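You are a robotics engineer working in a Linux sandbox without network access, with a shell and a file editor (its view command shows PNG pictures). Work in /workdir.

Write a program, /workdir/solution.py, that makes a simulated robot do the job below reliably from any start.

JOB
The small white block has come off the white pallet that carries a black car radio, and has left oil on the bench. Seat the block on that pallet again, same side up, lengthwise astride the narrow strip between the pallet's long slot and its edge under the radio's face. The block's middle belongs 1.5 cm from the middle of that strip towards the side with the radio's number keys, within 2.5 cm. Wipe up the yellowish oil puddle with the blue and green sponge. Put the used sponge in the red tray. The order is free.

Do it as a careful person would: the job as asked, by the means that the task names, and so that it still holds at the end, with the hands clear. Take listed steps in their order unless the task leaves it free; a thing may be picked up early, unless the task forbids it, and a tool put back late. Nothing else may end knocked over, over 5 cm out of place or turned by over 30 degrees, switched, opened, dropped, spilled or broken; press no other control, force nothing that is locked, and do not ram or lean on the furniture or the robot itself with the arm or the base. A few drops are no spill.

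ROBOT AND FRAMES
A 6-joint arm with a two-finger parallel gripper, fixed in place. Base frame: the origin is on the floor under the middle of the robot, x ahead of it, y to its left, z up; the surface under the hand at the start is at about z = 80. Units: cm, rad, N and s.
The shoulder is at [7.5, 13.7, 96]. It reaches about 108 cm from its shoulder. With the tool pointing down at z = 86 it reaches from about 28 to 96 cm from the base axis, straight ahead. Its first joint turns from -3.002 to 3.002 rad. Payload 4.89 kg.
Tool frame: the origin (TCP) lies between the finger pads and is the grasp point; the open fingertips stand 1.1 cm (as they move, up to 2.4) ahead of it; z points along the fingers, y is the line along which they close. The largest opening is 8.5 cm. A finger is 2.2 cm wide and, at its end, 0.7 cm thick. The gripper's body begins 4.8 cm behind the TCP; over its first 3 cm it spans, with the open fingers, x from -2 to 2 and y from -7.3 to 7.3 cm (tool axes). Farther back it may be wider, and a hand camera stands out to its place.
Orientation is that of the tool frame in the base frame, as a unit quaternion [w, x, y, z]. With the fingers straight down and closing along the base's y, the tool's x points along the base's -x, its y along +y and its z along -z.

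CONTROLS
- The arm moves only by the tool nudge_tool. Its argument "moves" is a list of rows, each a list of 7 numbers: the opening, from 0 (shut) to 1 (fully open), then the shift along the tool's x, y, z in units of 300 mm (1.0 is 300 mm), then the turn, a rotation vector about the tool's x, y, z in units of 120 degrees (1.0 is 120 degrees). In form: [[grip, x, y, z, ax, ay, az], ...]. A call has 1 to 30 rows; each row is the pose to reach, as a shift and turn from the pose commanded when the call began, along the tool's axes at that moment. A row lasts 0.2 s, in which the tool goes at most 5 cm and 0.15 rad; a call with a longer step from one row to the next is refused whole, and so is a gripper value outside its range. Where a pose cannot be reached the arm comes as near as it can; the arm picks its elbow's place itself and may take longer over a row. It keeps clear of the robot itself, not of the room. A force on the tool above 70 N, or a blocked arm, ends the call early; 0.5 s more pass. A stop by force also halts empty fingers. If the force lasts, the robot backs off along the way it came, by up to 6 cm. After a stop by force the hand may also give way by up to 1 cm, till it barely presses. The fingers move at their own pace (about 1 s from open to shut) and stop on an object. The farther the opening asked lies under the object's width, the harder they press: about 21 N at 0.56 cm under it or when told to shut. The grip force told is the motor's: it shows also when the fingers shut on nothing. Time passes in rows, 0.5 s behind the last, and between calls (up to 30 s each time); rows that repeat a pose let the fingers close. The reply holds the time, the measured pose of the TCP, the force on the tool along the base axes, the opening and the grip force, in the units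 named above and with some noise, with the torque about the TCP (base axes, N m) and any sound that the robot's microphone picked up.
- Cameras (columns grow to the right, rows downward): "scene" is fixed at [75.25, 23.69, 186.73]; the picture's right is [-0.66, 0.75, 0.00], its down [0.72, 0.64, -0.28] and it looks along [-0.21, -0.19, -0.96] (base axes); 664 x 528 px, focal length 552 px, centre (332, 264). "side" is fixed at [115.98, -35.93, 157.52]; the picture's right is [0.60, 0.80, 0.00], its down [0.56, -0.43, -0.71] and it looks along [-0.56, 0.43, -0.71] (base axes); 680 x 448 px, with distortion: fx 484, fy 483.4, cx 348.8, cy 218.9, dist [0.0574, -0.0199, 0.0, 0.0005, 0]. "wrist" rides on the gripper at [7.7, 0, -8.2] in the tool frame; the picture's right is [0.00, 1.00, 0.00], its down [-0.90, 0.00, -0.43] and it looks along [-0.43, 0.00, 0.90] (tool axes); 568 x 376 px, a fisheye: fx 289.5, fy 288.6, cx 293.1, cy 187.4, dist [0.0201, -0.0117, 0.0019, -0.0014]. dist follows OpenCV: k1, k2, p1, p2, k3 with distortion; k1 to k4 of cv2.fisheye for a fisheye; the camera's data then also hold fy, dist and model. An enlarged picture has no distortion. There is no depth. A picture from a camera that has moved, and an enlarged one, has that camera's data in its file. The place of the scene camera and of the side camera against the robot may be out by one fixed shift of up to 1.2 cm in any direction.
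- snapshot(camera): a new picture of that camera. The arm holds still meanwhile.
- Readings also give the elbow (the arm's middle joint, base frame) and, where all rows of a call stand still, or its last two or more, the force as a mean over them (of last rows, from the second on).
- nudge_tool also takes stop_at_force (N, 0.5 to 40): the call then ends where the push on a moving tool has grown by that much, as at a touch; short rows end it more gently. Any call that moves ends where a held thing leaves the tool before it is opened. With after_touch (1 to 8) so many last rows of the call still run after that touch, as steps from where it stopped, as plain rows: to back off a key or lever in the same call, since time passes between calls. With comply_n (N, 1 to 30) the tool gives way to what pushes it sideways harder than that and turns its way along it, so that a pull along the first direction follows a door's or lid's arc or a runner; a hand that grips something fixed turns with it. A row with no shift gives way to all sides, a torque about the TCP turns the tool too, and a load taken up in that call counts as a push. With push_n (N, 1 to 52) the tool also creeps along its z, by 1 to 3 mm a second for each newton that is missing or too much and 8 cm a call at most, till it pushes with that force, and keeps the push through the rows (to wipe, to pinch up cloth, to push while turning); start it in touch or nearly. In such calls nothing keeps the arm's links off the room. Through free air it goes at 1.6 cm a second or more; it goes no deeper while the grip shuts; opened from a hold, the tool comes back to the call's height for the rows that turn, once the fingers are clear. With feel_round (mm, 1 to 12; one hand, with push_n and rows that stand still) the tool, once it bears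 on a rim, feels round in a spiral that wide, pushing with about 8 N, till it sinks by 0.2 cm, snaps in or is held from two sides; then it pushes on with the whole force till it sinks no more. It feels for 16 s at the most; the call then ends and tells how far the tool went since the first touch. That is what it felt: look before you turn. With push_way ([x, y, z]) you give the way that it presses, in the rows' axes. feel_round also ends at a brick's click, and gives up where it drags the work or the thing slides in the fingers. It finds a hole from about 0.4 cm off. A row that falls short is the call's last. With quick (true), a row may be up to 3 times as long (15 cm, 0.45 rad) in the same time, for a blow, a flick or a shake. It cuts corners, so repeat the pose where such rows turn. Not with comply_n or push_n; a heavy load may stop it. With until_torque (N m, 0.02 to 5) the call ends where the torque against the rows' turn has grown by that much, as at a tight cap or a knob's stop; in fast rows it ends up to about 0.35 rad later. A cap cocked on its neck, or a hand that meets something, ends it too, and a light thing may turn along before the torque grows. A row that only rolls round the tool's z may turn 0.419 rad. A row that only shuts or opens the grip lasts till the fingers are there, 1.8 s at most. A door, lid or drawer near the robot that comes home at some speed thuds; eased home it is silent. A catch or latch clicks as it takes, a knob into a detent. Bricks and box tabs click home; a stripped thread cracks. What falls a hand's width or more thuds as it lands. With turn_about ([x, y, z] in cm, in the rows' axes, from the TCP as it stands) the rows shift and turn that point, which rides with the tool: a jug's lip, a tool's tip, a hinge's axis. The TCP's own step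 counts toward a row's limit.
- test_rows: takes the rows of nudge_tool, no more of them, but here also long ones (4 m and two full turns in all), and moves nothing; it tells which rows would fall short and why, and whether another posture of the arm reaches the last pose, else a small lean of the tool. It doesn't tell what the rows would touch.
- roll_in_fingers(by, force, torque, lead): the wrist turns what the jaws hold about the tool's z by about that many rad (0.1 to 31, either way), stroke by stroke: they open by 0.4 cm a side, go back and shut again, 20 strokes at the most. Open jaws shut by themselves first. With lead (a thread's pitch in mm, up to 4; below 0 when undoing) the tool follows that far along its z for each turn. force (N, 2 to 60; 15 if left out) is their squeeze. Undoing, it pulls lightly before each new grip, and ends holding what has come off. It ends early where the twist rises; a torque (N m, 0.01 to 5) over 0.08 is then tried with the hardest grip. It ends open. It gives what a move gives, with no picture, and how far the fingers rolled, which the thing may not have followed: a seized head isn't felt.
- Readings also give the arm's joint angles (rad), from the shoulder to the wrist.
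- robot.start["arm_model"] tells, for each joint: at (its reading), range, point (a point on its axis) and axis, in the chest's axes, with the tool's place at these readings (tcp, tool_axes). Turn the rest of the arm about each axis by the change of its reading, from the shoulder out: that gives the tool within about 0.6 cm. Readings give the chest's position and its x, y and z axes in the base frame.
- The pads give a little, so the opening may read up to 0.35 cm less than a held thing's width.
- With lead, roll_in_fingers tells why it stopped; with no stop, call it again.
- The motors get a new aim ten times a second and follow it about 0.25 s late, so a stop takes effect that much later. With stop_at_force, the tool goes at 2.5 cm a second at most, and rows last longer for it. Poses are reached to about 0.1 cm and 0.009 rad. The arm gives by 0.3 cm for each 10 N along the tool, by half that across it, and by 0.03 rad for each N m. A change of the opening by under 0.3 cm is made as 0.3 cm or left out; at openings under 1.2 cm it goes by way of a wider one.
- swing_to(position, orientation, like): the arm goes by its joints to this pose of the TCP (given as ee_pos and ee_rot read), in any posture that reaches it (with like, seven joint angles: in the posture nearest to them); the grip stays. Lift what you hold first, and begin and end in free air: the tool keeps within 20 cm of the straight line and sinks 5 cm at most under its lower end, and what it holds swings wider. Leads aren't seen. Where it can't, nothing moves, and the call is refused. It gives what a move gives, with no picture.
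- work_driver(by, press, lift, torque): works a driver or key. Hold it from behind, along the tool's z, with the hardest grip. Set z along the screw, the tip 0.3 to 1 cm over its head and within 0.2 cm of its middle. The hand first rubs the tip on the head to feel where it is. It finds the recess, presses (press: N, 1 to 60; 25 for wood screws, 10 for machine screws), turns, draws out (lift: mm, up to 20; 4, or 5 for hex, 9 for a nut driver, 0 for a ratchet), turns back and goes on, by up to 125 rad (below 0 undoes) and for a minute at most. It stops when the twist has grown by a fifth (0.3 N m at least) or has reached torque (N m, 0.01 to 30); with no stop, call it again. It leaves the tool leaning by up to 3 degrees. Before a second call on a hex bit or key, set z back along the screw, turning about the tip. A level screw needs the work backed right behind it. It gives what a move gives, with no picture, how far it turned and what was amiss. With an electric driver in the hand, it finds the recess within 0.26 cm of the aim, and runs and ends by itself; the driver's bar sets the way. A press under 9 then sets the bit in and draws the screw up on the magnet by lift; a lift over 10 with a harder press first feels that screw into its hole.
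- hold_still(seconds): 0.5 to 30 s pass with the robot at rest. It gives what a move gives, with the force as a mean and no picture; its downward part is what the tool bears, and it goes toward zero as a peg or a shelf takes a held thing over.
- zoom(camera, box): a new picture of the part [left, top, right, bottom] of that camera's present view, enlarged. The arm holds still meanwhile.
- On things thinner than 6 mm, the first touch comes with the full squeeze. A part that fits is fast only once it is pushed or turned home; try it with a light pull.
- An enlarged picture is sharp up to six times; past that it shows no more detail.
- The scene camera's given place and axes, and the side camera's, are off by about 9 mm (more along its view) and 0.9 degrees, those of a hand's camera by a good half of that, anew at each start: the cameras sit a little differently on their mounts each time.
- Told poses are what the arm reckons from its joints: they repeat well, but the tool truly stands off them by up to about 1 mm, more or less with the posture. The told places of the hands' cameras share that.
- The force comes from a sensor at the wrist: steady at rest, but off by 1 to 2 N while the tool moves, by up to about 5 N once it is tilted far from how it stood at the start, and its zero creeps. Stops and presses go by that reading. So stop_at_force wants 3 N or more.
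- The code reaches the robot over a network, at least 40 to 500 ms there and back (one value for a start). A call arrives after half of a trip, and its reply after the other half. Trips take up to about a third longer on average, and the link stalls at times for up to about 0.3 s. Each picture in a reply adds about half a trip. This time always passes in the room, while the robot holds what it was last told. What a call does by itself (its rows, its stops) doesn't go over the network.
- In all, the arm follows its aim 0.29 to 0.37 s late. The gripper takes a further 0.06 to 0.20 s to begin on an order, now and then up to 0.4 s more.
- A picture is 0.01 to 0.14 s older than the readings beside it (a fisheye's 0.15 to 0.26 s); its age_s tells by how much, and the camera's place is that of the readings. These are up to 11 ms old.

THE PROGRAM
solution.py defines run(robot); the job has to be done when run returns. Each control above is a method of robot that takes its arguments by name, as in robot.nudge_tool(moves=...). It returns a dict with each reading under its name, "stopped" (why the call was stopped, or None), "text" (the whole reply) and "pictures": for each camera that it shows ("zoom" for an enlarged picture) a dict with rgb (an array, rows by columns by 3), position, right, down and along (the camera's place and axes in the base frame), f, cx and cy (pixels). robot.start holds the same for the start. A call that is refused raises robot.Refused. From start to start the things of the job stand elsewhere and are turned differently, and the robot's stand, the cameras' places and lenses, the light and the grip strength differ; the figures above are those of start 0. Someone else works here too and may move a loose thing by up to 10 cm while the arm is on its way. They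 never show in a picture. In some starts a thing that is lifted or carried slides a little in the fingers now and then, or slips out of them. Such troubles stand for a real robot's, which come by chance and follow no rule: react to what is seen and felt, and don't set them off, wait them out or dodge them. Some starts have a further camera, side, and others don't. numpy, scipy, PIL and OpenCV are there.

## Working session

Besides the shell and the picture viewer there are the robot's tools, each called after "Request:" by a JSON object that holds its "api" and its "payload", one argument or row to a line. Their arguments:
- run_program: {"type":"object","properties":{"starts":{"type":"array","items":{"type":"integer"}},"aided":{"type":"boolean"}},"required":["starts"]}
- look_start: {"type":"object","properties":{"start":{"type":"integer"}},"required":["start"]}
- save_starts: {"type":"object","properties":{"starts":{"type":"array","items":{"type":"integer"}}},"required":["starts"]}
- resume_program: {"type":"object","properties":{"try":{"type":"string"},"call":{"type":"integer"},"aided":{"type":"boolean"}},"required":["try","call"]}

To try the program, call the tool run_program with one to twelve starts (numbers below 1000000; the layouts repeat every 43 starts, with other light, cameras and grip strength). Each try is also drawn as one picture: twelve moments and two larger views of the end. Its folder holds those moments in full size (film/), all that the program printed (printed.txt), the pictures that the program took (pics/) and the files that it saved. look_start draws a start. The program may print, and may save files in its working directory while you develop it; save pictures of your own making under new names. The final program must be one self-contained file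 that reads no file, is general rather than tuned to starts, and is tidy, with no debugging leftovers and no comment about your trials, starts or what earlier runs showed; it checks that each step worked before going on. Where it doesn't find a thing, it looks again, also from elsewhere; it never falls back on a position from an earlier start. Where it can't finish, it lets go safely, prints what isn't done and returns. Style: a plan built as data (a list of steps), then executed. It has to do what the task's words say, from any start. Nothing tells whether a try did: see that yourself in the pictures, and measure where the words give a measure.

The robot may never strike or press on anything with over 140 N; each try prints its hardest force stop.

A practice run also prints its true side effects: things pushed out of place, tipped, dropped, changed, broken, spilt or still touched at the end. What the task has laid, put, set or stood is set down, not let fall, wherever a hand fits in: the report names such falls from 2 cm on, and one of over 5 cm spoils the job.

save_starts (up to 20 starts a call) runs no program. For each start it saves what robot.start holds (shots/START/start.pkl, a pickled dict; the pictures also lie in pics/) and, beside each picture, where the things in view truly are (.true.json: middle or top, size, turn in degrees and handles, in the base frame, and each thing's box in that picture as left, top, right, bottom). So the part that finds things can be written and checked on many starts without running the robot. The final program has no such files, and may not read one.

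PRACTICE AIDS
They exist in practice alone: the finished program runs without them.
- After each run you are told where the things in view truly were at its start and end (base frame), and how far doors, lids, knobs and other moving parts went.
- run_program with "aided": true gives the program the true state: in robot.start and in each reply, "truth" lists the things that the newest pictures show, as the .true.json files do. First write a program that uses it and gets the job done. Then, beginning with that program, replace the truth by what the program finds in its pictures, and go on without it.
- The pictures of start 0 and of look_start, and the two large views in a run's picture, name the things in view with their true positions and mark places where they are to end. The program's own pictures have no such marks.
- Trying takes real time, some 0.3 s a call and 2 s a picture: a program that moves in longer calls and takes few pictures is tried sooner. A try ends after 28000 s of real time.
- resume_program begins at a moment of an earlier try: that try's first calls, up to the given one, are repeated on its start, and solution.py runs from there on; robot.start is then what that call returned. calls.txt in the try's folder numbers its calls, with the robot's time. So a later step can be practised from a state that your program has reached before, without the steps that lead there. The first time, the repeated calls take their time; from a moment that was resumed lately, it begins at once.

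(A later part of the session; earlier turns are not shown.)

View /workdir/tmp/oil.png

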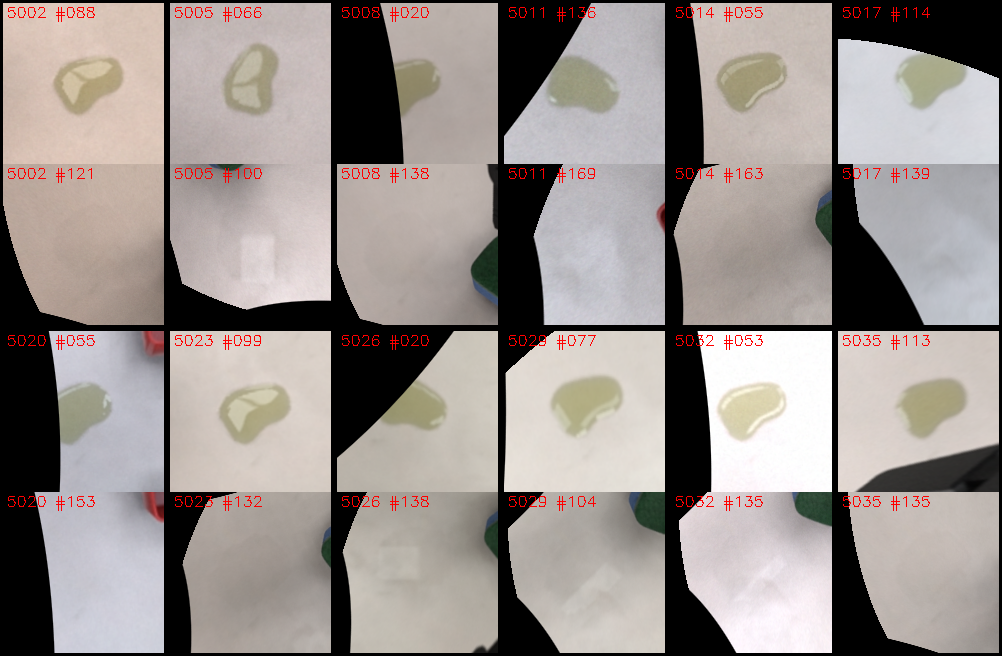

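View /workdir/tmp/s5026.png

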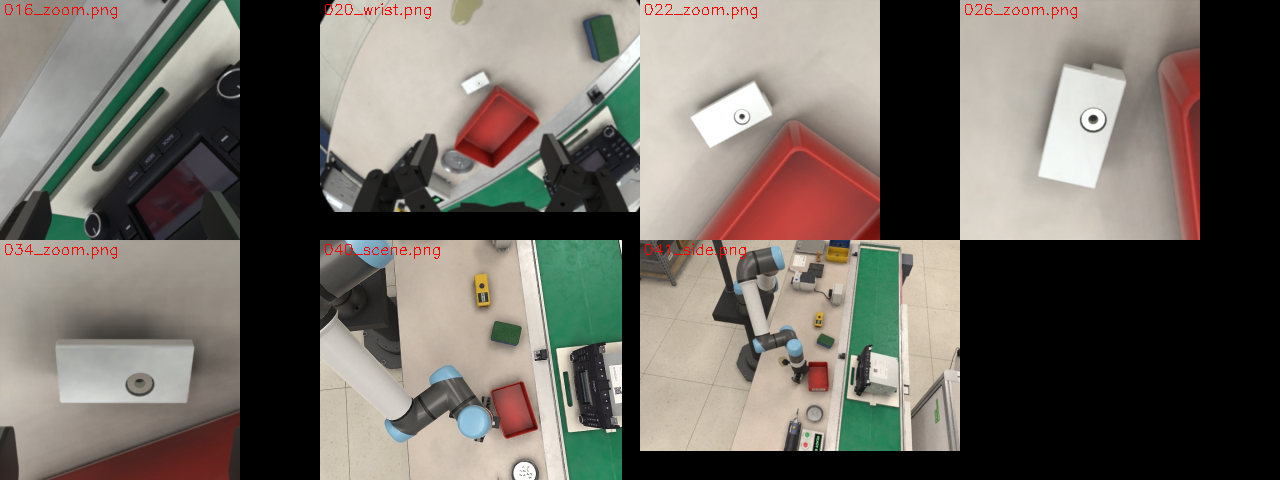

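View /workdir/tmp/s5011.png

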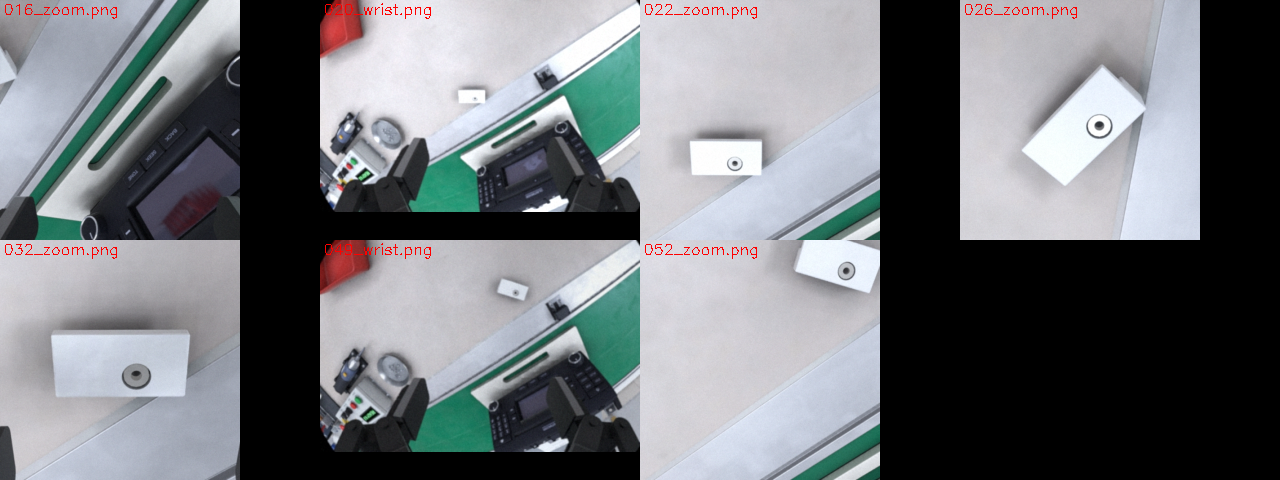

